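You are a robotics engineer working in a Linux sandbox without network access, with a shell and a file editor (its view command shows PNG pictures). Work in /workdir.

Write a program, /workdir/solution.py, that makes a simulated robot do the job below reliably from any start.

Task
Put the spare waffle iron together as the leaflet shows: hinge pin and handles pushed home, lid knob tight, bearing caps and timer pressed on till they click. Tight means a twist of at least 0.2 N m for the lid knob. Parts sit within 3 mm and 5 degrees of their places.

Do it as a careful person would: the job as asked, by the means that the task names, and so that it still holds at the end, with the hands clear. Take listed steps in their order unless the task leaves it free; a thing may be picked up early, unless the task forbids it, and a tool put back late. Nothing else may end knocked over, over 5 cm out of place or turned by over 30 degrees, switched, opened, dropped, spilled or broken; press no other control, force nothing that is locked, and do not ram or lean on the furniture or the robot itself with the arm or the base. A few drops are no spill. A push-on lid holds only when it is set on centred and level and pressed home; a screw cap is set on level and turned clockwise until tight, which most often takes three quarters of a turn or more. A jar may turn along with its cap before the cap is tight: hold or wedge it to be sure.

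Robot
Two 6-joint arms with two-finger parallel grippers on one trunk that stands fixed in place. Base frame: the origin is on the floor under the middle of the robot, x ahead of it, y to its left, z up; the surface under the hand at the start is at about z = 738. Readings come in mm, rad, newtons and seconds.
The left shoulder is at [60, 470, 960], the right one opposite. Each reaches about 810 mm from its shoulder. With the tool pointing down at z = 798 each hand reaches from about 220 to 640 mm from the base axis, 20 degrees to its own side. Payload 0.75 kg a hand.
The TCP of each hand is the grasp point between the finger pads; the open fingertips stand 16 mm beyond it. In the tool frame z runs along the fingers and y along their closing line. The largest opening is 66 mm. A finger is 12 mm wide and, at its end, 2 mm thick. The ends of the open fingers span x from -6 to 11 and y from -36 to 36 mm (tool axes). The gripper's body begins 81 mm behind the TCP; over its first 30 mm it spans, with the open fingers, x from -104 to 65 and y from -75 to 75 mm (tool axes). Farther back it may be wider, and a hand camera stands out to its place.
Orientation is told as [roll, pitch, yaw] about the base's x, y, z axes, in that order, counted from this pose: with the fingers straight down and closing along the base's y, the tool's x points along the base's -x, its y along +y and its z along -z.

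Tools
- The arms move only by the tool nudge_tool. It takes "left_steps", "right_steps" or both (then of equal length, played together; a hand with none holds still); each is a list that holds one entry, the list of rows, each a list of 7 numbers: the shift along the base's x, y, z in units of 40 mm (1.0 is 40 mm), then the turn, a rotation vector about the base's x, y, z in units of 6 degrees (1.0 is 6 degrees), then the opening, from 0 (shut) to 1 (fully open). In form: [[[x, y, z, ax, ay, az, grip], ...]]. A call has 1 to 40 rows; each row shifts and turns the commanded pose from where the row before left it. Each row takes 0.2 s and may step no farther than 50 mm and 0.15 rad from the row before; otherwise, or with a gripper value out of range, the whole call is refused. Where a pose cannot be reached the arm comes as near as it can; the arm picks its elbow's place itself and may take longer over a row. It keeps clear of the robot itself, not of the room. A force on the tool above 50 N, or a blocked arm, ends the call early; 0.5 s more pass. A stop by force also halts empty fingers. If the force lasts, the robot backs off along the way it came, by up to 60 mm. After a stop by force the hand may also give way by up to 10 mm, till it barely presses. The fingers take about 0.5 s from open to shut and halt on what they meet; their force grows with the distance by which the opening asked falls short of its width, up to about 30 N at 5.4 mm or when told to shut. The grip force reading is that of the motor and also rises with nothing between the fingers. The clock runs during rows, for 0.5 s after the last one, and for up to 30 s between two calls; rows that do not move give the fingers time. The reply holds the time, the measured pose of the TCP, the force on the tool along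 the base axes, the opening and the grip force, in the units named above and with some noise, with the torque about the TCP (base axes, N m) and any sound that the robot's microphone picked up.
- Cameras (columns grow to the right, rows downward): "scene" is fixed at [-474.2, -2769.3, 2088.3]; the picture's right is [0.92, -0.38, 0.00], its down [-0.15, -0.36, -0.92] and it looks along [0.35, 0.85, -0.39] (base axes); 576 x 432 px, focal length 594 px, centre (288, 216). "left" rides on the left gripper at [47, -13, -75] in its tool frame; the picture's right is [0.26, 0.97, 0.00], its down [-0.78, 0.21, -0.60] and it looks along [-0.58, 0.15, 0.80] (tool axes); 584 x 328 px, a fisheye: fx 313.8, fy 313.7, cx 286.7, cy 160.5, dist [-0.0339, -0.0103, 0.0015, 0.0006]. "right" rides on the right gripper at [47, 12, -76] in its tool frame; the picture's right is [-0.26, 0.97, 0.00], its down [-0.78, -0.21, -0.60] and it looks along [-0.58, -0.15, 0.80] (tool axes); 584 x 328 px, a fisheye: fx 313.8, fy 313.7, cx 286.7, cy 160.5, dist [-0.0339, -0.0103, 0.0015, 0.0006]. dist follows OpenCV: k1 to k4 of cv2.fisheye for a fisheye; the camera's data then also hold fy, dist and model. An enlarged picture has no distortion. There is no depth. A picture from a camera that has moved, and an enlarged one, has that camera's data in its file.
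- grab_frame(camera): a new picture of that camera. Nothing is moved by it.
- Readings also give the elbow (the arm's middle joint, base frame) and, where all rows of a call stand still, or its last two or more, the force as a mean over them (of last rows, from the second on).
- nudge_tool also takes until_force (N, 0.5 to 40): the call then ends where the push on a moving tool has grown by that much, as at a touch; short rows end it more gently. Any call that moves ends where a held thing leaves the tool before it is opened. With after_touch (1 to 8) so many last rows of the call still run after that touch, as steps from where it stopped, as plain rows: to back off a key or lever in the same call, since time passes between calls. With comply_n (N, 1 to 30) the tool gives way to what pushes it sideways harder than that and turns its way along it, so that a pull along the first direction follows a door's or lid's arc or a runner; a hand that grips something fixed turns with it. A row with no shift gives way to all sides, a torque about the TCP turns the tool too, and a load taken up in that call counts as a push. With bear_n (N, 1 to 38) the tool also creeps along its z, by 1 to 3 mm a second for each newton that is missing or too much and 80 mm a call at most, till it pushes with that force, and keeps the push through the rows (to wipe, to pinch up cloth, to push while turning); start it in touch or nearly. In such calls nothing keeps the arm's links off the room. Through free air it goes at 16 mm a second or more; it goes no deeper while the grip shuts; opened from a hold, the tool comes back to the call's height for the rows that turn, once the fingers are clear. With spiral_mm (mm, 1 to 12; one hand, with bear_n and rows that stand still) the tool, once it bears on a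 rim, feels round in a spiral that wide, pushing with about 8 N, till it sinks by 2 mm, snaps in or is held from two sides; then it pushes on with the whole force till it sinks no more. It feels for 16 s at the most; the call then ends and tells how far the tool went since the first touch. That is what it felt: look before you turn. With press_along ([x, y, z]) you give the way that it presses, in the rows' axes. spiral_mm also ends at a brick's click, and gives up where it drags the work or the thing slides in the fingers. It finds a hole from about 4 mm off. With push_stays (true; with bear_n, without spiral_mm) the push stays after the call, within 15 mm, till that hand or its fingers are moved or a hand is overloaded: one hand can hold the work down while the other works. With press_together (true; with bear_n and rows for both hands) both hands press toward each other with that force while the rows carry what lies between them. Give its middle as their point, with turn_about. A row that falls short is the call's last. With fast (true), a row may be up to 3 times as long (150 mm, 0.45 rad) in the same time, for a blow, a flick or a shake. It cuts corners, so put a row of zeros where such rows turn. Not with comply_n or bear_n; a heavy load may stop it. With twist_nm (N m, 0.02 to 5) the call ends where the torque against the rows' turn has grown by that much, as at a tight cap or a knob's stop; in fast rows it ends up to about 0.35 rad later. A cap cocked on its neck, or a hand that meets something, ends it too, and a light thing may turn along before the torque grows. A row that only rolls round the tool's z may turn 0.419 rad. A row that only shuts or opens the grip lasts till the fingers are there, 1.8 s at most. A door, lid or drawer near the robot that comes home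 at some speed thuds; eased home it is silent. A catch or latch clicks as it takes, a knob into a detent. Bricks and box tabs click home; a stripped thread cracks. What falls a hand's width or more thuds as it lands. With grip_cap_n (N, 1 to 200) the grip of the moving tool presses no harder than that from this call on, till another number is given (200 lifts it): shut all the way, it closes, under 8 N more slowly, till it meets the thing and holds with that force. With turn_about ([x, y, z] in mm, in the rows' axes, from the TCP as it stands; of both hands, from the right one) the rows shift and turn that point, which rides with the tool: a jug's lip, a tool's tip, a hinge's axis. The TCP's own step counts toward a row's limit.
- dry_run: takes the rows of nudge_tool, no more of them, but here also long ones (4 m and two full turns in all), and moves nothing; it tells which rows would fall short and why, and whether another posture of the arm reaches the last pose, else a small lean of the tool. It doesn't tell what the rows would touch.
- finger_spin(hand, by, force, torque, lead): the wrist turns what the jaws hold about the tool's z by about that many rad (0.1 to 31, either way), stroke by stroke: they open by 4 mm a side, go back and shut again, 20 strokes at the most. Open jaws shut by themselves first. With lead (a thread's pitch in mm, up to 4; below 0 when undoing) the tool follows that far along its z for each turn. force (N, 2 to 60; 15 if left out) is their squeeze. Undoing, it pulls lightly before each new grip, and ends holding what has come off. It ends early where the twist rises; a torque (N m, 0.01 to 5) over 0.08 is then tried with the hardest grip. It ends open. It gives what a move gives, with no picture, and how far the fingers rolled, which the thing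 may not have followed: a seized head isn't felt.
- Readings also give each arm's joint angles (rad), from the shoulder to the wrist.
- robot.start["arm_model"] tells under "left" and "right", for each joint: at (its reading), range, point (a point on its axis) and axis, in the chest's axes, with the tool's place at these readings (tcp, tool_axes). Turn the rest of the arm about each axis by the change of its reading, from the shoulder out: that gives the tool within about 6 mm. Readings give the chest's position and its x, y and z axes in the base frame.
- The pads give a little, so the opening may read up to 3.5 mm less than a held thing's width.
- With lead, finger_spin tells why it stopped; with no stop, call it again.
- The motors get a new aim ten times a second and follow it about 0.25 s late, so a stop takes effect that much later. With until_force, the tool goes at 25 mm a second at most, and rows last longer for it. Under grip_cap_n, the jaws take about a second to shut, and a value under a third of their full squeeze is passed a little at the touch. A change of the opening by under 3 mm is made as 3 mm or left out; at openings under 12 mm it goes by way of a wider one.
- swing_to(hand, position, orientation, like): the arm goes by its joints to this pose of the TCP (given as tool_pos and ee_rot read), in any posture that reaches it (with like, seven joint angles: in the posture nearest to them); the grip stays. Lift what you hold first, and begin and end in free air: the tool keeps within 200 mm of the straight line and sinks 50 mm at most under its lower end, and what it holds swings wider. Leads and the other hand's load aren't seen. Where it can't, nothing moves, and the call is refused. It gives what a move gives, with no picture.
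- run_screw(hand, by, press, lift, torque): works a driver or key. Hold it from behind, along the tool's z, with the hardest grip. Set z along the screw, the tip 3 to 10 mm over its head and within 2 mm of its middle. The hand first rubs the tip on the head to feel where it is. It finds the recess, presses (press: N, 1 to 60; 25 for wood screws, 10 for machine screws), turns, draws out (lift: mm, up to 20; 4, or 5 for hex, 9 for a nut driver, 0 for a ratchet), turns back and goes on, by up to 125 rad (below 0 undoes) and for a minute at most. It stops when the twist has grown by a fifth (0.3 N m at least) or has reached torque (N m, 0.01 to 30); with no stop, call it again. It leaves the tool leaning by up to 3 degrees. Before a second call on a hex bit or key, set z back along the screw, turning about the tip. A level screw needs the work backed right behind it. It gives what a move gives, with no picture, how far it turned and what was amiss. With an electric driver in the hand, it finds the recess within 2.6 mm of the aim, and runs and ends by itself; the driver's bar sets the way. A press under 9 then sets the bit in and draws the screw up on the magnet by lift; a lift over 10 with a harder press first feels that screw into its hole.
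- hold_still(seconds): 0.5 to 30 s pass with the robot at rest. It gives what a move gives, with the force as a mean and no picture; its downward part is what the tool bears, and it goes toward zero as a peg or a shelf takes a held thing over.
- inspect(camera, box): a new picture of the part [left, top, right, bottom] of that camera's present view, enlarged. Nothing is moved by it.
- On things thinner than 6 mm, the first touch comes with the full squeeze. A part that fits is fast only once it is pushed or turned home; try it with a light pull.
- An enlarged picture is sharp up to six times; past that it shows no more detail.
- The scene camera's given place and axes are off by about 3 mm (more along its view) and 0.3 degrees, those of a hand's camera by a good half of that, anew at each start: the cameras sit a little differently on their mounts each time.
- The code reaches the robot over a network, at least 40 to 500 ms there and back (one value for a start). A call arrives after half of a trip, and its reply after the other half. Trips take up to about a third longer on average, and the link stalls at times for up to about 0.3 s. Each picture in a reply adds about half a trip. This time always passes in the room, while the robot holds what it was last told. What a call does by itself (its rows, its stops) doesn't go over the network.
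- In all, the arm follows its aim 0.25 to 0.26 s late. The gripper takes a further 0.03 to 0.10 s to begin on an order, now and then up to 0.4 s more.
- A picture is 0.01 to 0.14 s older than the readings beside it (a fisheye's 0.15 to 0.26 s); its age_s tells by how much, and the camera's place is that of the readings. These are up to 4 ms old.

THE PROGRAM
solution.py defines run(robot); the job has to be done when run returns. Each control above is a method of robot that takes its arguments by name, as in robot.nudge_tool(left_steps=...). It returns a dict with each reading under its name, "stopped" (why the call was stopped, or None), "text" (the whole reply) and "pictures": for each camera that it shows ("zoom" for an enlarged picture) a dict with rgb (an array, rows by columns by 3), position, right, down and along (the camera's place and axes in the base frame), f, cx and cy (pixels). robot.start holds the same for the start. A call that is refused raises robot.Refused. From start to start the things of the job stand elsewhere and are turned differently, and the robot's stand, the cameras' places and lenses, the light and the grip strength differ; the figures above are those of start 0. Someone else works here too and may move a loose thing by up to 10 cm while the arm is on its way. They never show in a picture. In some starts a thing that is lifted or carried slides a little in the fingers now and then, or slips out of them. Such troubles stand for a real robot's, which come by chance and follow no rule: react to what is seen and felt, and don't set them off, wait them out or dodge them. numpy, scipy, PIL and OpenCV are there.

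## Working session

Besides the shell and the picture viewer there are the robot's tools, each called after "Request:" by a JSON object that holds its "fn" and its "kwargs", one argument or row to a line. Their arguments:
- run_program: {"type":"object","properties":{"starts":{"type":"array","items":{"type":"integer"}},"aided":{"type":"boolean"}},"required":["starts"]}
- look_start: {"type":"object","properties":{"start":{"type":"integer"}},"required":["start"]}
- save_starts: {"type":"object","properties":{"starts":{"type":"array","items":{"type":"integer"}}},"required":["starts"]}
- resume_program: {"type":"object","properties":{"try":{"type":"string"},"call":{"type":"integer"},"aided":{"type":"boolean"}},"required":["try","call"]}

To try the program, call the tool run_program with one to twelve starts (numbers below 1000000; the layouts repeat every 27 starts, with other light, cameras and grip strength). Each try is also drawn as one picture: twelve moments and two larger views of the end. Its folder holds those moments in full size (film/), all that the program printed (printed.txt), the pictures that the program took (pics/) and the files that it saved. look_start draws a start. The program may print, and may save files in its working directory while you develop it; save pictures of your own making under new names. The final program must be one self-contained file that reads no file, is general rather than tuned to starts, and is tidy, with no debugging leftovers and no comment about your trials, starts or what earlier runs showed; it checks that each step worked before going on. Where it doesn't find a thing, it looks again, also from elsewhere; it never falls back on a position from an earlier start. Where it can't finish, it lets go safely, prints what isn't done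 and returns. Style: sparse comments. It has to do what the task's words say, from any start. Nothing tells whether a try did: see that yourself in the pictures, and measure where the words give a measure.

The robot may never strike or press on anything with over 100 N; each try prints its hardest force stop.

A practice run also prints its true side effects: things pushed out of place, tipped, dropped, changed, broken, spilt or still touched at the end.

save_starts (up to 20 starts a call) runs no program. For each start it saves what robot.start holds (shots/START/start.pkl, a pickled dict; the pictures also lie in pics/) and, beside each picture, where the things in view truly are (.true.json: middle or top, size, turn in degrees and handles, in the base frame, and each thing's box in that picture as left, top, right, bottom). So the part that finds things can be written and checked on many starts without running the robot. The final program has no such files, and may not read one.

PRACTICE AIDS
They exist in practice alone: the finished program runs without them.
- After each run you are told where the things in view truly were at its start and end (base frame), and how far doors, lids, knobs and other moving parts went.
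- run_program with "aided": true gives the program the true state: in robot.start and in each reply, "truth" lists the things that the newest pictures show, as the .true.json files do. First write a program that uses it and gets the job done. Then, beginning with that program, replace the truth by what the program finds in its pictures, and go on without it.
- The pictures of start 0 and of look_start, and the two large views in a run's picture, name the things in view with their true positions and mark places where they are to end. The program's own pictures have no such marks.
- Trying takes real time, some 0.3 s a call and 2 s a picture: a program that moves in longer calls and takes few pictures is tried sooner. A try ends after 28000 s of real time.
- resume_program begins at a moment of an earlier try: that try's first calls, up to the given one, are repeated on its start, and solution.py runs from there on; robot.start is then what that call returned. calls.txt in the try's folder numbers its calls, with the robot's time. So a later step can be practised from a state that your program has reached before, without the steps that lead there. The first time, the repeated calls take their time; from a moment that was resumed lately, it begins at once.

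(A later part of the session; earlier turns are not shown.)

Request:
{"fn": "run_program", "kwargs": {
  "starts": [0,21,7,23,5,9,1,6],
  "aided": true
}}

```text
start 0: the program ran to its end; ended at 790 s after 386 calls; force stops 0; side effects: none; picture: runs/047_start0/film.png
truly, at the start (base frame, mm): waffle iron frame middle [591.0, -113.0, 790.0], turned -84.0 degrees; drip pan middle [762.0, -538.0, 754.0], turned -130.0 degrees; bearing block middle [337.0, -168.0, 758.0], turned -98.0 degrees; bearing block middle [457.0, -282.0, 758.0], turned 61.0 degrees; iron housing middle [337.0, 285.0, 762.0], turned 95.0 degrees; eared waffle grid middle [585.0, 185.0, 750.0], turned -87.0 degrees; bossed waffle grid middle [655.0, 442.0, 767.0], turned -12.0 degrees; iron lid middle [451.0, -560.0, 761.0], turned -77.0 degrees; hinge pin middle [332.0, -307.0, 748.0], turned -157.0 degrees; iron handle middle [393.0, -88.0, 748.0], turned -22.0 degrees; iron handle middle [699.0, -331.0, 748.0], turned -7.0 degrees; bearing cap middle [373.0, 3.0, 756.0], turned -58.0 degrees; bearing cap middle [272.0, -40.0, 756.0], turned 150.0 degrees; lid knob middle [310.0, -112.0, 748.0], turned -140.0 degrees; clip-on timer middle [423.0, -191.0, 748.0], turned -64.0 degrees
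truly, at the end (base frame, mm): waffle iron frame middle [591.0, -113.0, 790.0], turned -84.0 degrees; drip pan middle [762.0, -538.0, 754.0], turned -130.0 degrees; bearing block middle [337.0, -168.0, 758.0], turned -98.0 degrees; bearing block middle [407.0, -266.0, 758.0], turned -115.0 degrees; iron housing middle [337.0, 285.0, 762.0], turned 95.0 degrees; eared waffle grid middle [585.0, 185.0, 750.0], turned -87.0 degrees; bossed waffle grid middle [655.0, 442.0, 767.0], turned -12.0 degrees; iron lid middle [451.0, -560.0, 761.0], turned -77.0 degrees; hinge pin middle [332.0, -307.0, 748.0], turned -157.0 degrees; iron handle middle [467.0, 378.0, 748.0], turned -25.0 degrees; iron handle middle [699.0, -331.0, 748.0], turned -7.0 degrees; bearing cap middle [373.0, 3.0, 756.0], turned -58.0 degrees; bearing cap middle [272.0, -40.0, 756.0], turned 150.0 degrees; lid knob middle [310.0, -112.0, 748.0], turned -140.0 degrees; clip-on timer middle [397.0, -689.0, 748.0], turned -83.0 degrees
truly, parts that move: high chair tray turns from 0 (shut) to 95 (open) degrees: -0 at the start, -0 to -0 on the way, -0 at the end

start 21: the program ran to its end; ended at 814 s after 379 calls; force stops 0; side effects: none; picture: runs/047_start21/film.png
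truly, at the start (base frame, mm): waffle iron frame middle [607.0, -197.0, 789.0], turned -96.0 degrees; drip pan middle [664.0, -625.0, 753.0], turned -178.0 degrees; bearing block middle [298.0, -60.0, 757.0], turned 121.0 degrees; bearing block middle [329.0, -298.0, 757.0], turned -100.0 degrees; iron housing middle [412.0, 197.0, 762.0], turned -93.0 degrees; eared waffle grid middle [639.0, 113.0, 750.0], turned -95.0 degrees; bossed waffle grid middle [716.0, 320.0, 766.0], turned 104.0 degrees; iron lid middle [326.0, -590.0, 760.0], turned -98.0 degrees; hinge pin middle [429.0, -105.0, 747.0], turned 15.0 degrees; iron handle middle [420.0, -350.0, 747.0], turned -170.0 degrees; iron handle middle [526.0, -467.0, 747.0], turned 164.0 degrees; bearing cap middle [436.0, -207.0, 755.0], turned 80.0 degrees; bearing cap middle [350.0, -167.0, 755.0], turned -69.0 degrees; lid knob middle [263.0, -115.0, 748.0], turned 38.0 degrees; clip-on timer middle [445.0, -281.0, 747.0], turned -84.0 degrees
truly, at the end (base frame, mm): waffle iron frame middle [607.0, -197.0, 789.0], turned -96.0 degrees; drip pan middle [664.0, -625.0, 753.0], turned -178.0 degrees; bearing block middle [502.0, -452.0, 757.0], turned 113.0 degrees; bearing block middle [329.0, -298.0, 757.0], turned -100.0 degrees; iron housing middle [412.0, 197.0, 762.0], turned -93.0 degrees; eared waffle grid middle [639.0, 113.0, 750.0], turned -95.0 degrees; bossed waffle grid middle [716.0, 320.0, 766.0], turned 104.0 degrees; iron lid middle [326.0, -590.0, 760.0], turned -98.0 degrees; hinge pin middle [429.0, -105.0, 747.0], turned 15.0 degrees; iron handle middle [420.0, -350.0, 747.0], turned -170.0 degrees; iron handle middle [411.0, -713.0, 747.0], turned -6.0 degrees; bearing cap middle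 [436.0, -207.0, 755.0], turned 80.0 degrees; bearing cap middle [350.0, -167.0, 755.0], turned -69.0 degrees; lid knob middle [263.0, -115.0, 748.0], turned 38.0 degrees; clip-on timer middle [475.0, -591.0, 747.0], turned 53.0 degrees

start 7: the program ran to its end; ended at 702 s after 311 calls; force stops 0; side effects: none; picture: runs/047_start7/film.png
truly, at the start (base frame, mm): waffle iron frame middle [626.0, -63.0, 789.0], turned -88.0 degrees; drip pan middle [749.0, -523.0, 753.0], turned 115.0 degrees; bearing block middle [473.0, 48.0, 757.0], turned 44.0 degrees; bearing block middle [476.0, -40.0, 757.0], turned -113.0 degrees; iron housing middle [381.0, 319.0, 761.0], turned -92.0 degrees; eared waffle grid middle [633.0, 212.0, 749.0], turned -89.0 degrees; bossed waffle grid middle [725.0, 408.0, 766.0], turned 0.0 degrees; iron lid middle [421.0, -496.0, 760.0], turned -90.0 degrees; hinge pin middle [323.0, -167.0, 747.0], turned -9.0 degrees; iron handle middle [411.0, -219.0, 747.0], turned 132.0 degrees; iron handle middle [581.0, -342.0, 747.0], turned -41.0 degrees; bearing cap middle [345.0, 5.0, 755.0], turned -80.0 degrees; bearing cap middle [374.0, -58.0, 755.0], turned 144.0 degrees; lid knob middle [281.0, 52.0, 747.0], turned -7.0 degrees; clip-on timer middle [434.0, -140.0, 747.0], turned -72.0 degrees
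truly, at the end (base frame, mm): waffle iron frame middle [626.0, -63.0, 789.0], turned -88.0 degrees; drip pan middle [749.0, -523.0, 753.0], turned 115.0 degrees; bearing block middle [473.0, 48.0, 757.0], turned 44.0 degrees; bearing block middle [476.0, -40.0, 757.0], turned -113.0 degrees; iron housing middle [381.0, 319.0, 761.0], turned -92.0 degrees; eared waffle grid middle [633.0, 212.0, 749.0], turned -89.0 degrees; bossed waffle grid middle [725.0, 408.0, 766.0], turned 0.0 degrees; iron lid middle [421.0, -496.0, 760.0], turned -90.0 degrees; hinge pin middle [323.0, -167.0, 747.0], turned -9.0 degrees; iron handle middle [411.0, -219.0, 747.0], turned 132.0 degrees; iron handle middle [581.0, -342.0, 747.0], turned -41.0 degrees; bearing cap middle [345.0, 5.0, 755.0], turned -80.0 degrees; bearing cap middle [497.0, -615.0, 755.0], turned 33.0 degrees; lid knob middle [535.0, 474.0, 747.0], turned -21.0 degrees; clip-on timer middle [450.0, -167.0, 747.0], turned -58.0 degrees
truly, parts that move: high chair tray turns from 0 (shut) to 95 (open) degrees: -0 at the start, -0 to -0 on the way, -0 at the end

start 23: the program ran to its end; ended at 1790 s after 856 calls; force stops 0; side effects: none; picture: runs/047_start23/film.png
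truly, at the start (base frame, mm): waffle iron frame middle [597.0, -172.0, 789.0], turned -89.0 degrees; drip pan middle [677.0, -580.0, 753.0], turned 143.0 degrees; bearing block middle [443.0, -343.0, 757.0], turned -176.0 degrees; bearing block middle [443.0, -58.0, 757.0], turned -133.0 degrees; iron housing middle [378.0, 196.0, 761.0], turned -91.0 degrees; eared waffle grid middle [614.0, 120.0, 749.0], turned -92.0 degrees; bossed waffle grid middle [669.0, 347.0, 766.0], turned 25.0 degrees; iron lid middle [384.0, -603.0, 760.0], turned -98.0 degrees; hinge pin middle [301.0, -261.0, 747.0], turned -85.0 degrees; iron handle middle [448.0, -262.0, 747.0], turned -88.0 degrees; iron handle middle [363.0, -202.0, 747.0], turned -176.0 degrees; bearing cap middle [312.0, -80.0, 755.0], turned 126.0 degrees; bearing cap middle [385.0, -145.0, 755.0], turned 111.0 degrees; lid knob middle [278.0, -323.0, 747.0], turned 122.0 degrees; clip-on timer middle [270.0, -165.0, 747.0], turned 59.0 degrees
truly, at the end (base frame, mm): waffle iron frame middle [597.0, -172.0, 789.0], turned -89.0 degrees; drip pan middle [677.0, -580.0, 753.0], turned 143.0 degrees; bearing block middle [443.0, -343.0, 757.0], turned -176.0 degrees; bearing block middle [443.0, -58.0, 757.0], turned -133.0 degrees; iron housing middle [378.0, 196.0, 761.0], turned -91.0 degrees; eared waffle grid middle [614.0, 120.0, 749.0], turned -92.0 degrees; bossed waffle grid middle [669.0, 347.0, 766.0], turned 25.0 degrees; iron lid middle [384.0, -603.0, 760.0], turned -98.0 degrees; hinge pin middle [301.0, -261.0, 747.0], turned -85.0 degrees; iron handle middle [448.0, -262.0, 747.0], turned -88.0 degrees; iron handle middle [363.0, -202.0, 747.0], turned -176.0 degrees; bearing cap middle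 [443.0, 29.0, 755.0], turned -178.0 degrees; bearing cap middle [439.0, -157.0, 755.0], turned 113.0 degrees; lid knob middle [474.0, -724.0, 747.0], turned -51.0 degrees; clip-on timer middle [304.0, -132.0, 747.0], turned 93.0 degrees

start 5: the program ran to its end; ended at 844 s after 421 calls; force stops 0; side effects: none; picture: runs/047_start5/film.png
truly, at the start (base frame, mm): waffle iron frame middle [685.0, -141.0, 798.0], turned -92.0 degrees; drip pan middle [765.0, -563.0, 762.0], turned -6.0 degrees; bearing block middle [357.0, -62.0, 766.0], turned -157.0 degrees; bearing block middle [444.0, -127.0, 766.0], turned -57.0 degrees; iron housing middle [442.0, 226.0, 770.0], turned -93.0 degrees; eared waffle grid middle [694.0, 146.0, 758.0], turned -90.0 degrees; bossed waffle grid middle [755.0, 370.0, 775.0], turned -108.0 degrees; iron lid middle [437.0, -549.0, 769.0], turned -90.0 degrees; hinge pin middle [369.0, -215.0, 756.0], turned 131.0 degrees; iron handle middle [525.0, -297.0, 756.0], turned -90.0 degrees; iron handle middle [592.0, -437.0, 756.0], turned 3.0 degrees; bearing cap middle [455.0, -61.0, 764.0], turned 82.0 degrees; bearing cap middle [367.0, -131.0, 764.0], turned -114.0 degrees; lid knob middle [442.0, -187.0, 756.0], turned 5.0 degrees; clip-on timer middle [730.0, -376.0, 756.0], turned -122.0 degrees
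truly, at the end (base frame, mm): waffle iron frame middle [685.0, -141.0, 798.0], turned -92.0 degrees; drip pan middle [765.0, -563.0, 762.0], turned -6.0 degrees; bearing block middle [542.0, 403.0, 766.0], turned 118.0 degrees; bearing block middle [444.0, -127.0, 766.0], turned -57.0 degrees; iron housing middle [442.0, 226.0, 770.0], turned -93.0 degrees; eared waffle grid middle [694.0, 146.0, 758.0], turned -90.0 degrees; bossed waffle grid middle [755.0, 370.0, 775.0], turned -108.0 degrees; iron lid middle [437.0, -549.0, 769.0], turned -90.0 degrees; hinge pin middle [369.0, -215.0, 756.0], turned 131.0 degrees; iron handle middle [525.0, -297.0, 756.0], turned -90.0 degrees; iron handle middle [592.0, -437.0, 756.0], turned 3.0 degrees; bearing cap middle [455.0, -61.0, 764.0], turned 82.0 degrees; bearing cap middle [509.0, -679.0, 764.0], turned 88.0 degrees; lid knob middle [611.0, 285.0, 756.0], turned 170.0 degrees; clip-on timer middle [730.0, -376.0, 756.0], turned -122.0 degrees
truly, parts that move: high chair tray turns from 0 (shut) to 95 (open) degrees: -0 at the start, -0 to -0 on the way, -0 at the end

start 9: the program ran to its end; ended at 564 s after 245 calls; force stops 0; side effects: none; picture: runs/047_start9/film.png
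truly, at the start (base frame, mm): waffle iron frame middle [596.0, -82.0, 788.0], turned -95.0 degrees; drip pan middle [670.0, -544.0, 752.0], turned 143.0 degrees; bearing block middle [257.0, -110.0, 756.0], turned 9.0 degrees; bearing block middle [425.0, -63.0, 756.0], turned 155.0 degrees; iron housing middle [377.0, 347.0, 761.0], turned -95.0 degrees; eared waffle grid middle [678.0, 252.0, 749.0], turned -89.0 degrees; bossed waffle grid middle [710.0, 470.0, 765.0], turned -9.0 degrees; iron lid middle [346.0, -464.0, 759.0], turned -94.0 degrees; hinge pin middle [262.0, -194.0, 746.0], turned 176.0 degrees; iron handle middle [640.0, -313.0, 746.0], turned 177.0 degrees; iron handle middle [532.0, -351.0, 746.0], turned 145.0 degrees; bearing cap middle [320.0, -166.0, 754.0], turned 28.0 degrees; bearing cap middle [409.0, 8.0, 754.0], turned 26.0 degrees; lid knob middle [346.0, -43.0, 747.0], turned 52.0 degrees; clip-on timer middle [424.0, -198.0, 746.0], turned 148.0 degrees
truly, at the end (base frame, mm): waffle iron frame middle [596.0, -82.0, 788.0], turned -95.0 degrees; drip pan middle [670.0, -544.0, 752.0], turned 143.0 degrees; bearing block middle [261.0, -42.0, 748.0], turned 2.0 degrees; bearing block middle [425.0, -63.0, 756.0], turned 155.0 degrees; iron housing middle [377.0, 347.0, 761.0], turned -95.0 degrees; eared waffle grid middle [678.0, 252.0, 749.0], turned -89.0 degrees; bossed waffle grid middle [710.0, 470.0, 765.0], turned -9.0 degrees; iron lid middle [346.0, -464.0, 759.0], turned -94.0 degrees; hinge pin middle [262.0, -194.0, 746.0], turned 176.0 degrees; iron handle middle [640.0, -313.0, 746.0], turned 177.0 degrees; iron handle middle [532.0, -351.0, 746.0], turned 145.0 degrees; bearing cap middle [557.0, 381.0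, 754.0], turned 84.0 degrees; bearing cap middle [409.0, 8.0, 754.0], turned 26.0 degrees; lid knob middle [459.0, -570.0, 747.0], turned 47.0 degrees; clip-on timer middle [424.0, -198.0, 746.0], turned 148.0 degrees
truly, parts that move: high chair tray turns from 0 (shut) to 95 (open) degrees: -0 at the start, -0 to -0 on the way, -0 at the end

start 1: the program ran to its end; ended at 611 s after 299 calls; force stops 0; side effects: none; picture: runs/047_start1/film.png
truly, at the start (base frame, mm): waffle iron frame middle [635.0, -116.0, 795.0], turned -85.0 degrees; drip pan middle [701.0, -568.0, 759.0], turned 25.0 degrees; bearing block middle [434.0, -18.0, 763.0], turned -117.0 degrees; bearing block middle [462.0, -115.0, 763.0], turned -97.0 degrees; iron housing middle [371.0, 271.0, 767.0], turned -84.0 degrees; eared waffle grid middle [628.0, 184.0, 755.0], turned -86.0 degrees; bossed waffle grid middle [669.0, 393.0, 772.0], turned -89.0 degrees; iron lid middle [447.0, -562.0, 766.0], turned -86.0 degrees; hinge pin middle [456.0, -183.0, 753.0], turned -80.0 degrees; iron handle middle [457.0, -282.0, 753.0], turned -134.0 degrees; iron handle middle [742.0, -358.0, 753.0], turned 100.0 degrees; bearing cap middle [363.0, -200.0, 761.0], turned -23.0 degrees; bearing cap middle [391.0, -82.0, 761.0], turned -168.0 degrees; lid knob middle [329.0, -304.0, 753.0], turned 129.0 degrees; clip-on timer middle [313.0, -25.0, 753.0], turned -69.0 degrees
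truly, at the end (base frame, mm): waffle iron frame middle [635.0, -116.0, 795.0], turned -85.0 degrees; drip pan middle [701.0, -568.0, 759.0], turned 25.0 degrees; bearing block middle [434.0, -18.0, 763.0], turned -117.0 degrees; bearing block middle [584.0, -400.0, 763.0], turned -175.0 degrees; iron housing middle [371.0, 272.0, 767.0], turned -84.0 degrees; eared waffle grid middle [628.0, 184.0, 755.0], turned -86.0 degrees; bossed waffle grid middle [669.0, 393.0, 772.0], turned -89.0 degrees; iron lid middle [447.0, -562.0, 766.0], turned -86.0 degrees; hinge pin middle [456.0, -183.0, 753.0], turned -80.0 degrees; iron handle middle [389.0, -669.0, 753.0], turned -85.0 degrees; iron handle middle [742.0, -358.0, 753.0], turned 100.0 degrees; bearing cap middle [363.0, -200.0, 761.0], turned -23.0 degrees; bearing cap middle [413.0, -140.0, 761.0], turned -168.0 degrees; lid knob middle [329.0, -304.0, 753.0], turned 129.0 degrees; clip-on timer middle [522.0, 394.0, 753.0], turned -24.0 degrees
truly, parts that move: high chair tray turns from 0 (shut) to 95 (open) degrees: -0 at the start, -0 to -0 on the way, -0 at the end

start 6: the program ran to its end; ended at 761 s after 350 calls; force stops 0; side effects: none; picture: runs/047_start6/film.png
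truly, at the start (base frame, mm): waffle iron frame middle [627.0, -140.0, 801.0], turned -92.0 degrees; drip pan middle [613.0, -630.0, 765.0], turned 10.0 degrees; bearing block middle [429.0, -101.0, 769.0], turned 60.0 degrees; bearing block middle [297.0, -301.0, 769.0], turned -173.0 degrees; iron housing middle [400.0, 255.0, 774.0], turned -92.0 degrees; eared waffle grid middle [646.0, 144.0, 762.0], turned -93.0 degrees; bossed waffle grid middle [715.0, 397.0, 778.0], turned -154.0 degrees; iron lid middle [373.0, -533.0, 772.0], turned -94.0 degrees; hinge pin middle [452.0, -185.0, 759.0], turned -97.0 degrees; iron handle middle [727.0, -422.0, 759.0], turned 98.0 degrees; iron handle middle [598.0, -411.0, 759.0], turned -19.0 degrees; bearing cap middle [377.0, -2.0, 767.0], turned 135.0 degrees; bearing cap middle [362.0, -71.0, 767.0], turned -104.0 degrees; lid knob middle [337.0, -167.0, 760.0], turned 0.0 degrees; clip-on timer middle [384.0, -269.0, 759.0], turned 148.0 degrees
truly, at the end (base frame, mm): waffle iron frame middle [627.0, -140.0, 801.0], turned -92.0 degrees; drip pan middle [613.0, -630.0, 765.0], turned 10.0 degrees; bearing block middle [481.0, -95.0, 769.0], turned 58.0 degrees; bearing block middle [297.0, -301.0, 769.0], turned -173.0 degrees; iron housing middle [400.0, 255.0, 774.0], turned -92.0 degrees; eared waffle grid middle [646.0, 144.0, 762.0], turned -93.0 degrees; bossed waffle grid middle [715.0, 397.0, 778.0], turned -154.0 degrees; iron lid middle [373.0, -533.0, 772.0], turned -94.0 degrees; hinge pin middle [452.0, -185.0, 759.0], turned -97.0 degrees; iron handle middle [727.0, -422.0, 759.0], turned 98.0 degrees; iron handle middle [550.0, -397.0, 759.0], turned -61.0 degrees; bearing cap middle [377.0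, -2.0, 767.0], turned 135.0 degrees; bearing cap middle [443.0, -685.0, 767.0], turned -91.0 degrees; lid knob middle [337.0, -167.0, 760.0], turned 0.0 degrees; clip-on timer middle [376.0, -241.0, 759.0], turned -2.0 degrees
```

```bash
cd /workdir; for s in 0 21 7 23 5 9 1 6; do echo "== $s"; grep -E "^(####|TROUBLE|LOST|[A-Za-z_.]*(Trouble|Missing|Error))" runs/047_start$s/out.txt | sed -E "s/\{'name': '[a-z -]*', 'centre': //g; s/'size': \[[0-9., ]*\], //g; s/, 'foot_top_z[^}]*\}//g; s/#### //" | grep -v "^FOUND.*| -\?0.[0-9] -\?0.[0-9] " | cut -c1-170; done
```

```text
== 0
CASE handle 0 c30
TOPPLED (440.0 407.7 749.0 | 90.0 -0.0 -25.0) [[437.0, 397.0, 750.0], 'yaw': -25.0, 'tilt': 90, [699.0, -331.0, 748.0], 'yaw': -7.0, 'tilt': 0] c125
LOST c125 handle
FOUND (440.5 407.9 748.8 | 90.0 -0.0 -25.0) c134
DONE [([467.0, 378.0, 748.0], 0), ([699.0, -331.0, 748.0], 0)] c181
CASE timer 4 c181
TOPPLED (386.8 -680.8 758.2 | 180.0 -0.0 -145.4) [[387.0, -679.0, 748.0], 'yaw': -145.0, 'tilt': 180] c253
LOST c253 timer
FOUND (387.4 -680.3 758.3 | -180.0 -0.0 -145.2) c260
DONE [([397.0, -689.0, 748.0], 0)] c334
CASE bearing block 0 c334
TOPPLED (468.2 -341.6 749.7 | -158.6 90.0 177.1) [[337.0, -168.0, 758.0], 'yaw': -98.0, 'tilt': 0, [486.0, -349.0, 750.0], 'yaw': -24.0, 'tilt': 90] c358
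LOST c358 bearing block
FOUND (468.0 -340.8 749.9 | -19.2 90.0 -43.3) c364
DONE [([337.0, -168.0, 758.0], 0), ([407.0, -266.0, 758.0], 0)] c385
== 21
CASE handle 0 c30
TOPPLED (452.1 -668.1 748.9 | 90.0 0.0 23.5) [[420.0, -350.0, 747.0], 'yaw': -170.0, 'tilt': 0, [457.0, -677.0, 749.0], 'yaw': 23.0, 'tilt': 90] c77
LOST c77 handle
FOUND (453.0 -669.8 749.6 | 90.0 -0.0 23.3) c86
DONE [([420.0, -350.0, 747.0], 0), ([411.0, -713.0, 747.0], 0)] c128
CASE timer 4 c128
TOPPLED (544.2 356.0 757.8 | 180.0 0.0 -35.7) [[547.0, 354.0, 748.0], 'yaw': -36.0, 'tilt': 178] c224
LOST c224 timer
FOUND (545.0 355.7 757.9 | 180.0 0.0 144.3) c230
DONE [([475.0, -591.0, 747.0], 0)] c303
CASE bearing block 0 c303
TOPPLED (500.6 -453.5 749.6 | 177.7 90.0 111.2) [[509.0, -472.0, 749.0], 'yaw': -66.0, 'tilt': 90, [329.0, -298.0, 757.0], 'yaw': -100.0, 'tilt': 0] c348
LOST c348 bearing block
FOUND (501.8 -453.9 749.7 | 79.8 90.0 13.4) c354
DONE [([502.0, -452.0, 757.0], 0), ([329.0, -298.0, 757.0], 0)] c378
== 7
CASE lid knob 0 c30
TOPPLED (500.7 480.7 751.9 | 90.0 -0.0 32.1) [[508.0, 470.0, 751.0], 'yaw': 29.0, 'tilt': 85] c54
LOST c54 lid knob
LOST c96 lid knob
FOUND (499.1 481.1 752.9 | 90.0 -0.0 33.7) c105
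DONE [([535.0, 474.0, 747.0], 0)] c129
CASE bearing cap 2 c129
TOPPLED (498.4 -588.9 774.9 | -180.0 0.0 -147.8) [[345.0, 5.0, 755.0], 'yaw': -80.0, 'tilt': 0, [499.0, -588.0, 755.0], 'yaw': -148.0, 'tilt': 180] c176
LOST c176 bearing cap
FOUND (498.9 -587.9 774.9 | 180.0 -0.0 31.9) c184
DONE [([345.0, 5.0, 755.0], 0), ([497.0, -615.0, 755.0], 0)] c256
CASE timer 2 c256
TOPPLED (684.0 -299.9 762.3 | 165.2 -90.0 -102.7) [[678.0, -310.0, 761.0], 'yaw': -120.0, 'tilt': 90] c280
LOST c280 timer
FOUND (683.8 -301.9 762.1 | -115.5 -90.0 177.1) c286
DONE [([450.0, -167.0, 747.0], 0)] c310
== 23
CASE lid knob 0 c30
TOPPLED (516.6 -426.3 752.9 | 90.0 -0.0 30.4) [[521.0, -435.0, 751.0], 'yaw': 32.0, 'tilt': 85] c76
LOST c76 lid knob
FOUND (530.8 -447.7 752.8 | 90.0 -0.0 -144.7) c100
DONE [([474.0, -724.0, 747.0], 180)] c147
CASE bearing cap 2 c147
TOPPLED (454.3 382.0 773.0 | -180.0 -0.0 -149.3) [[456.0, 379.0, 755.0], 'yaw': -150.0, 'tilt': 180, [385.0, -145.0, 755.0], 'yaw': 111.0, 'tilt': 0] c241
LOST c241 bearing cap
FOUND (456.3 381.2 773.7 | 180.0 -0.0 30.4) c377
DONE [([443.0, 29.0, 755.0], 0), ([385.0, -145.0, 755.0], 0)] c444
CASE timer 2 c444
TOPPLED (483.5 -389.6 762.0 | -128.8 -90.0 -111.3) [[488.0, -398.0, 761.0], 'yaw': -60.0, 'tilt': 90] c470
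LOST c470 timer
FOUND (484.9 -389.7 762.0 | 112.5 90.0 52.5) c831
DONE [([304.0, -132.0, 747.0], 0)] c855
== 5
CASE bearing block 2 c30
TOPPLED (587.2 408.1 782.8 | -180.0 -0.0 86.7) [[590.0, 405.0, 766.0], 'yaw': 88.0, 'tilt': 180, [444.0, -127.0, 766.0], 'yaw': -57.0, 'tilt': 0] c102
LOST c102 bearing block
FOUND (588.2 409.3 782.2 | -180.0 -0.0 88.0) c108
DONE [([542.0, 403.0, 766.0], 0), ([444.0, -127.0, 766.0], 0)] c155
CASE lid knob 1 c155
TOPPLED (511.2 -659.7 764.1 | 180.0 -0.0 -2.5) [[512.0, -658.0, 756.0], 'yaw': -25.0, 'tilt': 180] c245
LOST c245 lid knob
FOUND (512.2 -659.8 764.3 | -180.0 0.0 7.1) c252
DONE [([611.0, 285.0, 756.0], 0)] c346
CASE bearing cap 0 c346
TOPPLED (500.0 -667.9 759.1 | -120.8 90.0 -62.4) [[455.0, -61.0, 764.0], 'yaw': 82.0, 'tilt': 0, [510.0, -651.0, 761.0], 'yaw': -122.0, 'tilt': 90] c391
LOST c391 bearing cap
FOUND (500.9 -667.9 759.4 | -166.2 90.0 -108.1) c398
DONE [([455.0, -61.0, 764.0], 0), ([509.0, -679.0, 764.0], 0)] c420
== 9
CASE bearing block 2 c30
LOST c32 bearing block
FAILED
CASE lid knob 1 c32
TOPPLED (457.8 -572.6 757.7 | -180.0 0.0 24.4) [[459.0, -570.0, 747.0], 'yaw': 47.0, 'tilt': 180] c108
LOST c108 lid knob
LOST c115 lid knob
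DONE [([459.0, -570.0, 747.0], 180)] c163
CASE bearing cap 0 c163
TOPPLED (506.5 481.2 753.0 | 157.7 90.0 -146.8) [[517.0, 494.0, 752.0], 'yaw': -124.0, 'tilt': 90, [409.0, 8.0, 754.0], 'yaw': 26.0, 'tilt': 0] c215
LOST c215 bearing cap
FOUND (506.6 481.6 752.9 | -67.9 90.0 -12.3) c221
DONE [([557.0, 381.0, 754.0], 0), ([409.0, 8.0, 754.0], 0)] c244
== 1
CASE bearing cap 1 c30
FAILED
CASE bearing block 1 c32
TOPPLED (397.5 -653.1 760.3 | 90.0 0.0 6.3) [[434.0, -18.0, 763.0], 'yaw': -117.0, 'tilt': 0, [401.0, -671.0, 762.0], 'yaw': 6.0, 'tilt': 90] c80
LOST c80 bearing block
FOUND (398.0 -652.7 761.2 | 90.0 -0.0 6.7) c87
DONE [([434.0, -18.0, 763.0], 0), ([584.0, -400.0, 763.0], 0)] c114
CASE timer 1 c114
TOPPLED (313.2 149.6 760.8 | 90.0 0.0 65.5) [[324.0, 144.0, 761.0], 'yaw': 66.0, 'tilt': 90] c165
LOST c165 timer
FOUND (314.4 149.1 761.3 | 90.0 -0.0 65.8) c172
DONE [([522.0, 394.0, 753.0], 0)] c195
CASE handle 0 c195
TOPPLED (389.4 -682.7 755.2 | 90.0 0.0 -83.8) [[380.0, -682.0, 755.0], 'yaw': -83.0, 'tilt': 90, [742.0, -358.0, 753.0], 'yaw': 100.0, 'tilt': 0] c239
LOST c239 handle
FOUND (389.9 -682.2 756.0 | 90.7 -0.3 -83.1) c253
DONE [([389.0, -669.0, 753.0], 0), ([742.0, -358.0, 753.0], 0)] c298
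== 6
CASE bearing cap 1 c30
TOPPLED (433.7 -676.2 768.3 | 90.0 -0.0 118.1) [[377.0, -2.0, 767.0], 'yaw': 135.0, 'tilt': 0, [451.0, -666.0, 774.0], 'yaw': 118.0, 'tilt': 90] c54
LOST c54 bearing cap
FOUND (434.9 -677.0 768.4 | 90.0 0.0 117.5) c61
DONE [([377.0, -2.0, 767.0], 0), ([443.0, -685.0, 767.0], 0)] c83
CASE bearing block 1 c83
LOST c86 bearing block
FAILED
CASE timer 1 c86
TOPPLED (567.0 -488.6 762.2 | 90.0 0.0 178.5) [[568.0, -478.0, 767.0], 'yaw': 178.0, 'tilt': 90] c136
LOST c136 timer
FOUND (567.3 -489.0 762.4 | 90.0 -0.0 176.5) c145
DONE [([376.0, -241.0, 759.0], 0)] c168
CASE handle 0 c168
TOPPLED (619.9 -441.5 756.4 | 90.0 0.0 -91.7) [[727.0, -422.0, 759.0], 'yaw': 98.0, 'tilt': 0, [610.0, -440.0, 761.0], 'yaw': -92.0, 'tilt': 90] c268
LOST c268 handle
FOUND (620.7 -440.9 756.6 | 90.0 0.0 -92.1) c277
DONE [([727.0, -422.0, 759.0], 0), ([550.0, -397.0, 759.0], 0)] c349
```

```bash
cd /workdir && grep -E "try v.* lid knob" runs/047_start9/out.txt | cut -c7-150 | head -14; echo; grep -E "bearing block" runs/047_start9/out.txt | grep -E "try|LOST|err" | awk 'NR<400' | grep -E "try" | cut -c7-170 | head -8; echo; grep -E "try v.*true timer +[0-9]{1,2} mm" runs/047_start23/out.txt | cut -c7-150 | head -24; grep -E "timer" runs/047_start23/out.txt | tail -3 | cut -c1-150
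```

```text
try v112 lid knob      r0.79 GOOD m0.66 n106 s 0.4 tint 0.88 sh[1. 1. 1. 1.] f[0.51 0.7  0.61 0.83] at [234.  48.]  true bearing block 94 mm 0 d
try v117 lid knob      r0.59 no   m0.53 n 83 s 0.4 tint 0.47 sh[1. 1. 1. 1.] f[0.52 0.54 0.53 0.74] at [240.  78.]  true bearing block 122 mm -0
try v123 lid knob      r0.60 no   m0.53 n 84 s 0.2 tint 0.60 sh[1. 1. 1. 1.] f[0.35 0.49 0.6  0.67] at [215. 152.]  true bearing block 199 mm 0 
try v125 lid knob      r0.55 no   m0.48 n 85 s 0.1 tint 0.56 sh[1. 1. 1. 1.] f[0.55 0.46 0.37 0.67] at [ 240. -116.]  true bearing block 77 mm 1
try v129 lid knob      r0.33 no   m0.39 n 95 s 0.8 tint 1.00 sh[1. 1. 1. 1.] f[0.27 0.35 0.49 0.35] at [390. 605.]  true housing 217 mm -2 deg
try v130 lid knob      r0.34 no   m0.40 n 86 s 1.6 tint 0.83 sh[1. 1. 1. 1.] f[0.38 0.47 0.36 0.35] at [495. 599.]  true housing 240 mm -1 deg
try v136 lid knob      r0.48 no   m0.50 n106 s 0.4 tint 1.00 sh[1. 1. 1. 1.] f[0.31 0.41 0.67 0.45] at [561. 604.]  true bossed grid 201 mm -1 d
try v137 lid knob      r0.33 no   m0.38 n121 s 0.0 tint 0.88 sh[1. 1. 1. 1.] f[0.31 0.48 0.34 0.37] at [645. 592.]  true bossed grid 138 mm 1 de
try v138 lid knob      r0.44 no   m0.45 n105 s 0.5 tint 1.00 sh[1. 1. 1. 1.] f[0.37 0.48 0.46 0.46] at [519. 605.]  true bossed grid 234 mm -0 d
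try v153 lid knob      r0.36 no   m0.40 n 90 s 0.1 tint 0.99 sh[1. 1. 1. 1.] f[0.29 0.39 0.39 0.4 ] at [214.  11.]  true bearing block 71 mm -2 
try v153 lid knob      r0.33 no   m0.34 n 97 s 0.8 tint 0.93 sh[1. 1. 1. 1.] f[0.34 0.25 0.48 0.47] at [221.   6.]  true bearing block 63 mm 1 d
try v154 lid knob      r0.42 no   m0.40 n108 s 0.1 tint 1.00 sh[1. 1. 1. 1.] f[0.39 0.45 0.55 0.55] at [212.  46.]  true bearing block 101 mm -1
try v154 lid knob      r0.33 no   m0.40 n 73 s 0.2 tint 1.00 sh[0.34 0.84 1.   0.83] f[0.33 0.35 0.48 0.35] at [210.  38.]  true bearing block 9
try v160 lid knob      r0.74 GOOD m0.67 n162 s 0.8 tint 0.61 sh[1. 1. 1. 1.] f[0.52 0.64 0.81 0.67] at [ 456. -570.]  true lid knob 3 mm 0 deg

try v112 lid knob      r0.79 GOOD m0.66 n106 s 0.4 tint 0.88 sh[1. 1. 1. 1.] f[0.51 0.7  0.61 0.83] at [234.  48.]  true bearing block 94 mm 0 deg
try v113 bearing block r0.94 GOOD m0.80 n251 s 0.3 tint 0.68 sh[1. 1. 1. 1.] f[0.85 0.74 0.8  0.87] at [240. -42.]  true bearing block 21 mm 0 deg
try v117 lid knob      r0.59 no   m0.53 n 83 s 0.4 tint 0.47 sh[1. 1. 1. 1.] f[0.52 0.54 0.53 0.74] at [240.  78.]  true bearing block 122 mm -0 deg
try v123 lid knob      r0.60 no   m0.53 n 84 s 0.2 tint 0.60 sh[1. 1. 1. 1.] f[0.35 0.49 0.6  0.67] at [215. 152.]  true bearing block 199 mm 0 deg
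try v125 lid knob      r0.55 no   m0.48 n 85 s 0.1 tint 0.56 sh[1. 1. 1. 1.] f[0.55 0.46 0.37 0.67] at [ 240. -116.]  true bearing block 77 mm 1 deg
try v153 lid knob      r0.36 no   m0.40 n 90 s 0.1 tint 0.99 sh[1. 1. 1. 1.] f[0.29 0.39 0.39 0.4 ] at [214.  11.]  true bearing block 71 mm -2 deg
try v153 lid knob      r0.33 no   m0.34 n 97 s 0.8 tint 0.93 sh[1. 1. 1. 1.] f[0.34 0.25 0.48 0.47] at [221.   6.]  true bearing block 63 mm 1 deg
try v154 lid knob      r0.42 no   m0.40 n108 s 0.1 tint 1.00 sh[1. 1. 1. 1.] f[0.39 0.45 0.55 0.55] at [212.  46.]  true bearing block 101 mm -1 deg

try v328 bearing cap   r0.38 no   m0.39 n232 s 3.6 tint 0.86 sh[1. 1. 1. 1.] f[0.38 0.42 0.44 0.5 ] at [ 229. -207.]  true timer 58 mm -47 deg
try v328 bearing cap   r0.37 no   m0.39 n240 s 1.0 tint 0.88 sh[1. 1. 1. 1.] f[0.34 0.4  0.4  0.47] at [ 222. -187.]  true timer 53 mm -78 deg
try v329 bearing cap   r0.40 no   m0.41 n246 s 0.6 tint 0.99 sh[1. 1. 1. 1.] f[0.49 0.6  0.24 0.49] at [ 183. -181.]  true timer 88 mm -30 deg
try v336 bearing cap   r0.36 no   m0.40 n171 s 0.5 tint 0.98 sh[0.44 0.77 1.   0.75] f[0.16 0.46 0.45 0.39] at [ 213. -130.]  true timer 67 mm -
try v340 bearing cap   r0.38 no   m0.40 n202 s 0.1 tint 0.98 sh[0.62 1.   1.   0.9 ] f[0.28 0.5  0.46 0.45] at [ 211. -114.]  true timer 78 mm -
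try v340 bearing cap   r0.37 no   m0.39 n215 s 0.3 tint 0.99 sh[1.   1.   0.84 0.96] f[0.41 0.49 0.32 0.43] at [ 210. -113.]  true timer 79 mm 3
try v340 bearing cap   r0.32 no   m0.38 n171 s 0.1 tint 0.99 sh[0.53 0.74 1.   0.8 ] f[0.35 0.36 0.3  0.36] at [ 217. -134.]  true timer 61 mm -
try v476 timer         r0.59 no   m0.75 n199 s 2.0 tint 0.21 sh[1. 1. 1. 1.] f[0.74 0.69 0.66 0.85] at [ 485. -390.]  true timer 9 mm -180 deg
try v476 timer         r0.57 no   m0.74 n201 s 1.9 tint 0.21 sh[1. 1. 1. 1.] f[0.6  0.71 0.73 0.83] at [ 485. -390.]  true timer 9 mm 0 deg
try v476 timer         r0.33 no   m0.56 n260 s 0.4 tint 0.20 sh[1. 1. 1. 1.] f[0.35 0.65 0.71 0.66] at [ 495. -406.]  true timer 11 mm 180 deg
try v499 timer         r0.66 no   m0.74 n173 s 2.5 tint 0.29 sh[1. 1. 1. 1.] f[0.59 0.66 0.72 0.85] at [ 485. -390.]  true timer 9 mm -0 deg
try v499 timer         r0.66 no   m0.74 n173 s 2.5 tint 0.30 sh[1. 1. 1. 1.] f[0.72 0.61 0.64 0.85] at [ 485. -390.]  true timer 9 mm 180 deg
try v499 timer         r0.34 no   m0.54 n223 s 0.4 tint 0.23 sh[1. 1. 1. 1.] f[0.31 0.66 0.71 0.66] at [ 495. -406.]  true timer 11 mm 180 deg
try v499 timer         r0.31 no   m0.43 n150 s 0.4 tint 0.66 sh[1.   0.86 0.63 0.74] f[0.44 0.45 0.19 0.2 ] at [ 488. -394.]  true timer 4 mm -1
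try v520 timer         r0.38 no   m0.39 n199 s 0.2 tint 0.85 sh[1.   0.89 0.86 0.9 ] f[0.55 0.41 0.28 0.5 ] at [ 507. -363.]  true timer 40 mm 2
try v520 timer         r0.34 no   m0.34 n180 s 0.2 tint 0.80 sh[0.59 0.92 1.   0.74] f[0.15 0.09 0.69 0.48] at [ 515. -362.]  true timer 45 mm 3
try v522 timer         r0.32 no   m0.41 n197 s 0.4 tint 0.92 sh[1. 1. 1. 1.] f[0.75 0.2  0.26 0.3 ] at [ 464. -436.]  true timer 45 mm 7 deg
try v522 timer         r0.32 no   m0.41 n196 s 0.5 tint 0.91 sh[1. 1. 1. 1.] f[0.27 0.21 0.71 0.29] at [ 463. -434.]  true timer 44 mm 142 deg
try v523 timer         r0.67 no   m0.71 n193 s 1.2 tint 0.31 sh[1. 1. 1. 1.] f[0.59 0.88 0.78 0.87] at [ 484. -390.]  true timer 9 mm 180 deg
try v602 timer         r0.34 no   m0.35 n199 s 0.4 tint 0.85 sh[1. 1. 1. 1.] f[0.71 0.18 0.12 0.48] at [ 471. -439.]  true timer 45 mm 120 deg
try v603 timer         r0.42 no   m0.40 n194 s 0.2 tint 0.93 sh[1.   0.88 0.91 0.94] f[0.41 0.55 0.23 0.57] at [ 519. -370.]  true timer 42 mm -
try v603 timer         r0.36 no   m0.37 n192 s 0.2 tint 0.83 sh[0.66 1.   1.   0.84] f[0.18 0.08 0.72 0.49] at [ 524. -366.]  true timer 48 mm 8
try v680 timer         r0.83 no   m0.72 n114 s 1.7 tint 0.58 sh[0.25 0.36 0.85 0.6 ] f[0.82 0.81 0.63 0.78] at [ 485. -390.]  true timer 9 mm -1
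try v680 timer         r0.82 no   m0.72 n114 s 1.4 tint 0.59 sh[0.81 0.53 0.25 0.6 ] f[0.57 0.8  0.81 0.78] at [ 485. -390.]  true timer 9 mm 1 
    v840 r timer         ok  m0.65 n158 s 4.6 d(0.5 0.5 -0.1 | -0.8 -2.2 -0.4) err [-4.22  7.89 25.24] 5.8
    v843 r timer         ok  m0.65 n160 s 2.0 d(0.7 -0.2 -0.3 | -0.9 -2.3 -0.9) err [-0.42 -1.34  1.62] 178.4
    v855 r timer         ok  m0.59 n192 s 1.0 d(0.2 0.2 0.3 | -0.0 -0.0 2.1) err [ 0.61 -0.42  1.  ] -180.0
```

```bash
cd /workdir && cat > tmp/mm.py <<'E'
import sys,cv2,numpy as np,glob
# mm.py cols size run:id ... ; raw pictures if id has r suffix
cols,size=int(sys.argv[1]),int(sys.argv[2]); ims=[]
for a in sys.argv[3:]:
    r,i=a.split(':')
    f=glob.glob(f'/workdir/runs/{r}/pics/{i[:-1]}_*.*g')[0] if i.endswith('r') else f'/workdir/runs/{r}/v{int(i):04d}.jpg'
    im=cv2.imread(f); k=size/max(im.shape[:2]); im=cv2.resize(im,None,fx=k,fy=k,interpolation=cv2.INTER_AREA)
    M=np.zeros((size,size,3),np.uint8); M[:im.shape[0],:im.shape[1]]=im[:size,:size]; ims.append(M)
ims+=[ims[0]*0]*(-len(ims)%cols)
cv2.imwrite('/workdir/tmp/a.png',np.vstack([np.hstack(ims[i:i+cols]) for i in range(0,len(ims),cols)]))
E
ls runs/047_start9/pics | head -4; grep -E "try v.* lid knob.*GOOD" runs/047_start{5,7,23}/out.txt | cut -c1-170; rm -f tmp/a.png; python tmp/mm.py 4 400 047_start9:112 047_start9:160 047_start23:476 047_start23:499 047_start23:523 047_start9:111 047_start9:113 047_start9:108
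```

```text
000_left.json
000_left.png
000_right.json
000_right.png
runs/047_start5/out.txt:      try v248 lid knob      r0.80 GOOD m0.76 n 99 s 2.1 tint 0.94 sh[1. 1. 1. 1.] f[0.67 0.8  0.85 0.61] at [ 512. -660.]  true lid knob 2 mm -0 
runs/047_start5/out.txt:      try v248 lid knob      r0.67 GOOD m0.65 n155 s 2.8 tint 0.90 sh[1. 1. 1. 1.] f[0.58 0.61 0.61 0.57] at [ 512. -659.]  true lid knob 1 mm -1 
runs/047_start7/out.txt:      try v94 lid knob      r0.79 GOOD m0.68 n 52 s 0.2 tint 0.88 sh[1. 1. 1. 1.] f[0.72 0.56 0.63 0.78] at [510. 458.]  true lid knob 12 mm -1 de
runs/047_start7/out.txt:      try v94 lid knob      r0.71 GOOD m0.71 n 53 s 2.4 tint 0.85 sh[1. 1. 1. 1.] f[0.46 0.66 0.63 0.54] at [512. 476.]  true lid knob 7 mm 0 deg
runs/047_start7/out.txt:      try v94 lid knob      r0.68 GOOD m0.67 n 80 s 3.2 tint 0.81 sh[1. 1. 1. 1.] f[0.39 0.59 0.67 0.55] at [510. 472.]  true lid knob 3 mm 2 deg
runs/047_start7/out.txt:      try v94 lid knob      r0.62 GOOD m0.60 n 50 s 0.5 tint 0.92 sh[1. 1. 1. 1.] f[0.69 0.49 0.56 0.55] at [516. 461.]  true lid knob 12 mm -1 de
runs/047_start7/out.txt:      try v101 lid knob      r0.75 GOOD m0.71 n 85 s 0.5 tint 0.93 sh[1. 1. 1. 1.] f[0.56 0.71 0.7  0.61] at [500. 481.]  true lid knob 14 mm 1 de
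runs/047_start23/out.txt:      try v97 lid knob      r0.57 GOOD m0.59 n122 s 0.3 tint 0.91 sh[1. 1. 1. 1.] f[0.66 0.42 0.61 0.45] at [ 531. -448.]  true lid knob 16 mm 1 
```

View /workdir/tmp/a.png

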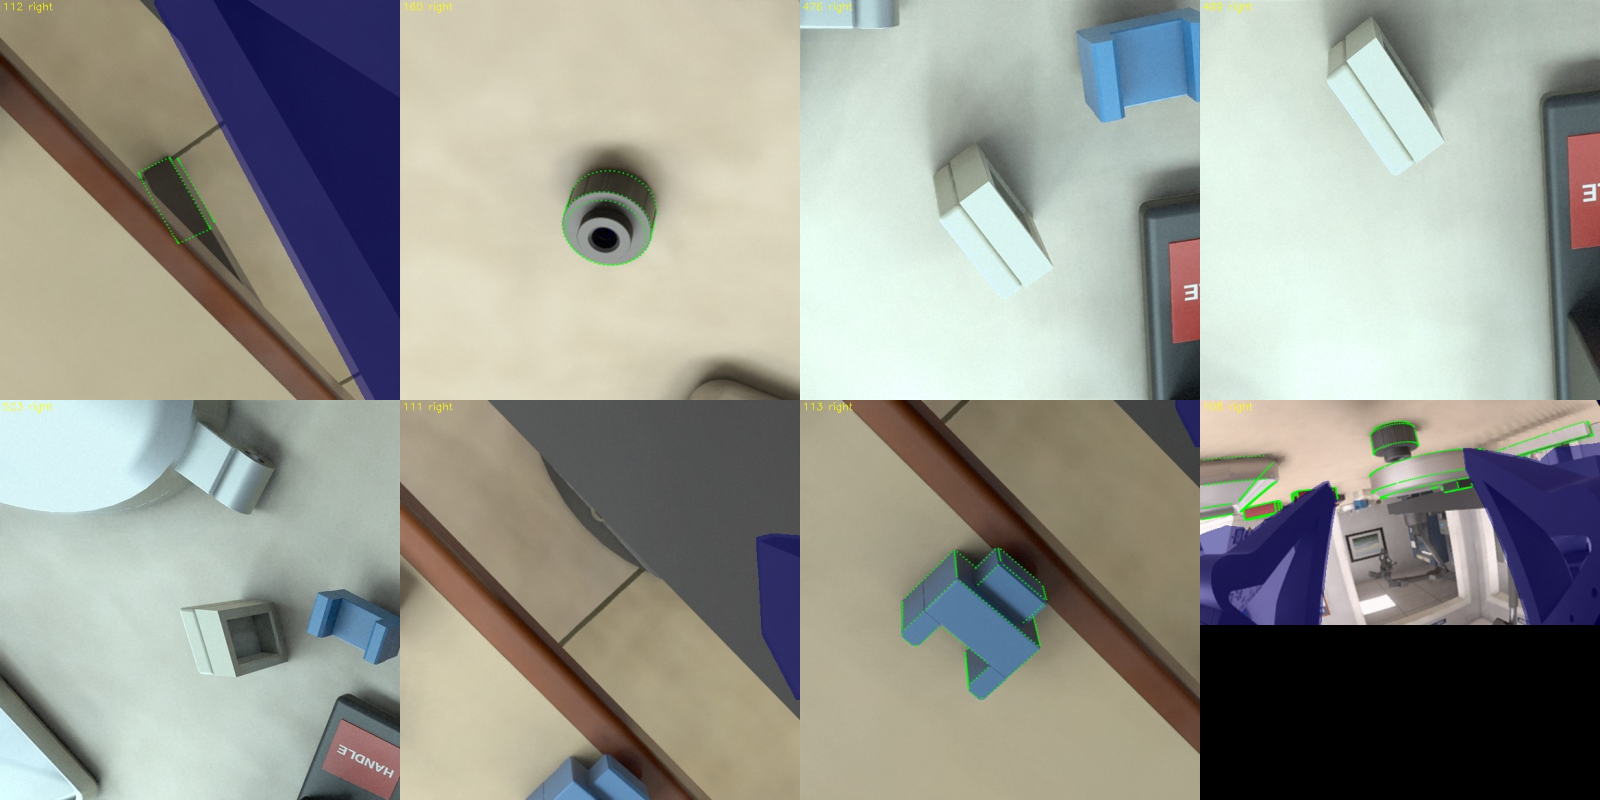

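```bash
cd /workdir && sed -n '/^class Stencil/,$p' src/g_find.py
```

```text
class Stencil:
    """What a part that rests in a given way shows from above: rows of x, y, level, direction or colour, weight."""

    def __init__(self, kind, rest):
        s, above = kind.shape, apply(inv(rest), (0, 0, 5000))
        X, seen, outline = s.facing(above)
        P, D = apply(rest, X), s.D @ rest[:3, :3].T
        keep = seen & (np.abs(D[:, 2]) < 0.3) & ~s.hides(X, above)
        keep &= (np.maximum(s.A @ rest[2, :3], s.B @ rest[2, :3]) > 0.5) & (P[:, 2] > 3)
        level = lambda z: np.round(z / 6) * 6
        edges = np.c_[P[:, :2], level(P[:, 2]), np.arctan2(D[:, 1], D[:, 0]), 1.0 + outline]
        self.edges = some(edges[keep], 110)
        self.edges[:, 4] /= self.edges[:, 4].sum()
        P, colour = apply(rest, kind.skin), paint(kind, kind.skin)
        keep = (colour >= 0) & ~s.hides(kind.skin, above, -0.8)
        groups = [some(np.c_[P[:, :2], level(P[:, 2]), colour][keep & (colour == c)], 16) for c in set(colour[keep])]
        self.spots = np.vstack([np.zeros((0, 5))] + [np.c_[g, np.full(len(g), 0.6 / len(g) / len(groups))]
                                                     for g in groups])
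        self.reach = np.linalg.norm(self.edges[:, :2], axis=1).max()


class Sweep:
    """Slides a stencil over a view that is laid out on the table, within a rectangle of it."""

    def __init__(self, view, C, stencil, low, high, free):
        self.view, self.C, self.stencil, self.free = view, C, stencil, free
        self.cell = np.clip(stencil.reach / 28, 1.5, 4.0)
        self.pad = int(stencil.reach / self.cell) + 6
        self.count = np.maximum(((high - low) / self.cell).astype(int), 1)
        self.origin = low - self.pad * self.cell
        self.grid = np.moveaxis(np.indices(self.count + 2 * self.pad), 0, -1) * self.cell + self.origin
        scale = view.cam.f[0] / np.linalg.norm(apply(C, (*(low + high) / 2, 0)))
        self.blur = 2 if scale * self.cell < 2.8 else 4 if scale * self.cell < 5.5 else 7
        self.levels, self.layers = {}, {}

    def layer(self, z, direction=None, colour=None):
        if z not in self.levels:
            P = apply(self.C, np.dstack([self.grid, np.full(self.grid.shape[:2], z)]))
            uv = self.view.cam.pixels(P)
            ok = self.view.inside(uv) & (P[..., 2] > 30)
            u, v = np.moveaxis(np.where(ok[..., None], uv + 0.5, 0).astype(int), -1, 0)
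            self.levels[z] = u, v, (ok & self.free[v, u]).astype(np.float32), np.gradient(uv, axis=(0, 1))
        u, v, ok, (along_x, along_y) = self.levels[z]
        key = z, direction, colour
        if key not in self.layers:
            if colour is None:
                t = along_x * np.cos(direction * np.pi / 16) + along_y * np.sin(direction * np.pi / 16)
                k = np.round(np.arctan2(t[..., 0], -t[..., 1]) / np.pi * BINS).astype(int) % BINS
                self.layers[key] = self.view.edge_maps(self.blur)[k, v, u] * ok
            else:
                self.layers[key] = (colours(self.view)[colour, v, u] - 0.5) * ok
        return self.layers[key], ok

    def scores(self, yaw, first, count):
        total, shown = np.zeros((2, *count), np.float32)
        R = rz(yaw)[:2, :2] / self.cell
        for rows in (self.stencil.edges, self.stencil.spots):
            places = np.round(rows[:, :2] @ R.T).astype(int) + self.pad + first
            for (i, j), (z, what, weight) in zip(places.tolist(), rows[:, 2:].tolist()):
                if rows is self.stencil.edges:
                    layer, ok = self.layer(z, direction=round((what + yaw) / np.pi * 16) % 16)
                    shown += weight * ok[i:i + count[0], j:j + count[1]]
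                else:
                    layer, ok = self.layer(z, colour=int(what))
                total += weight * layer[i:i + count[0], j:j + count[1]]
        return total / np.maximum(shown, 0.75) - (shown < 0.45)

    def places(self, turns, most):
        """The likeliest places, each as its score and a few poses."""
        step = self.cell / self.stencil.reach
        yaws = np.arange(0, 2 * np.pi / turns, max(2 * step, 6 * DEG)) if turns else np.zeros(1)
        stack = np.array([self.scores(yaw, 0, self.count) for yaw in yaws])
        best, found = stack.max(0), []
        while len(found) < most and best.max() > 0.12:
            at = np.array(np.unravel_index(best.argmax(), best.shape))
            by_yaw, poses = stack[(slice(None), *(slice(max(a - 2, 0), a + 3) for a in at))].max((1, 2)), []
            for _ in range(2 if turns else 1):
                coarse = yaws[by_yaw.argmax()]
                by_yaw[np.abs(wrap(yaws - coarse, 2 * np.pi / max(turns, 1))) < 0.5] = -9
                fine = coarse + (np.arange(-3, 4) * 1.5 * DEG if turns else np.zeros(1))
                near = np.array([self.scores(yaw, at - 3, (7, 7)) for yaw in fine])
                k, i, j = np.unravel_index(near.argmax(), near.shape)
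                poses.append((near.max(), flat(*self.grid[tuple(at + self.pad - 3 + (i, j))], 0, fine[k])))
            top = max(score for score, _ in poses)
            found.append((top, [T for score, T in poses if score > 0.7 * top]))
            best[np.linalg.norm(np.moveaxis(np.indices(best.shape), 0, -1) - at, axis=2) * self.cell < 28] = -9
        return found
```

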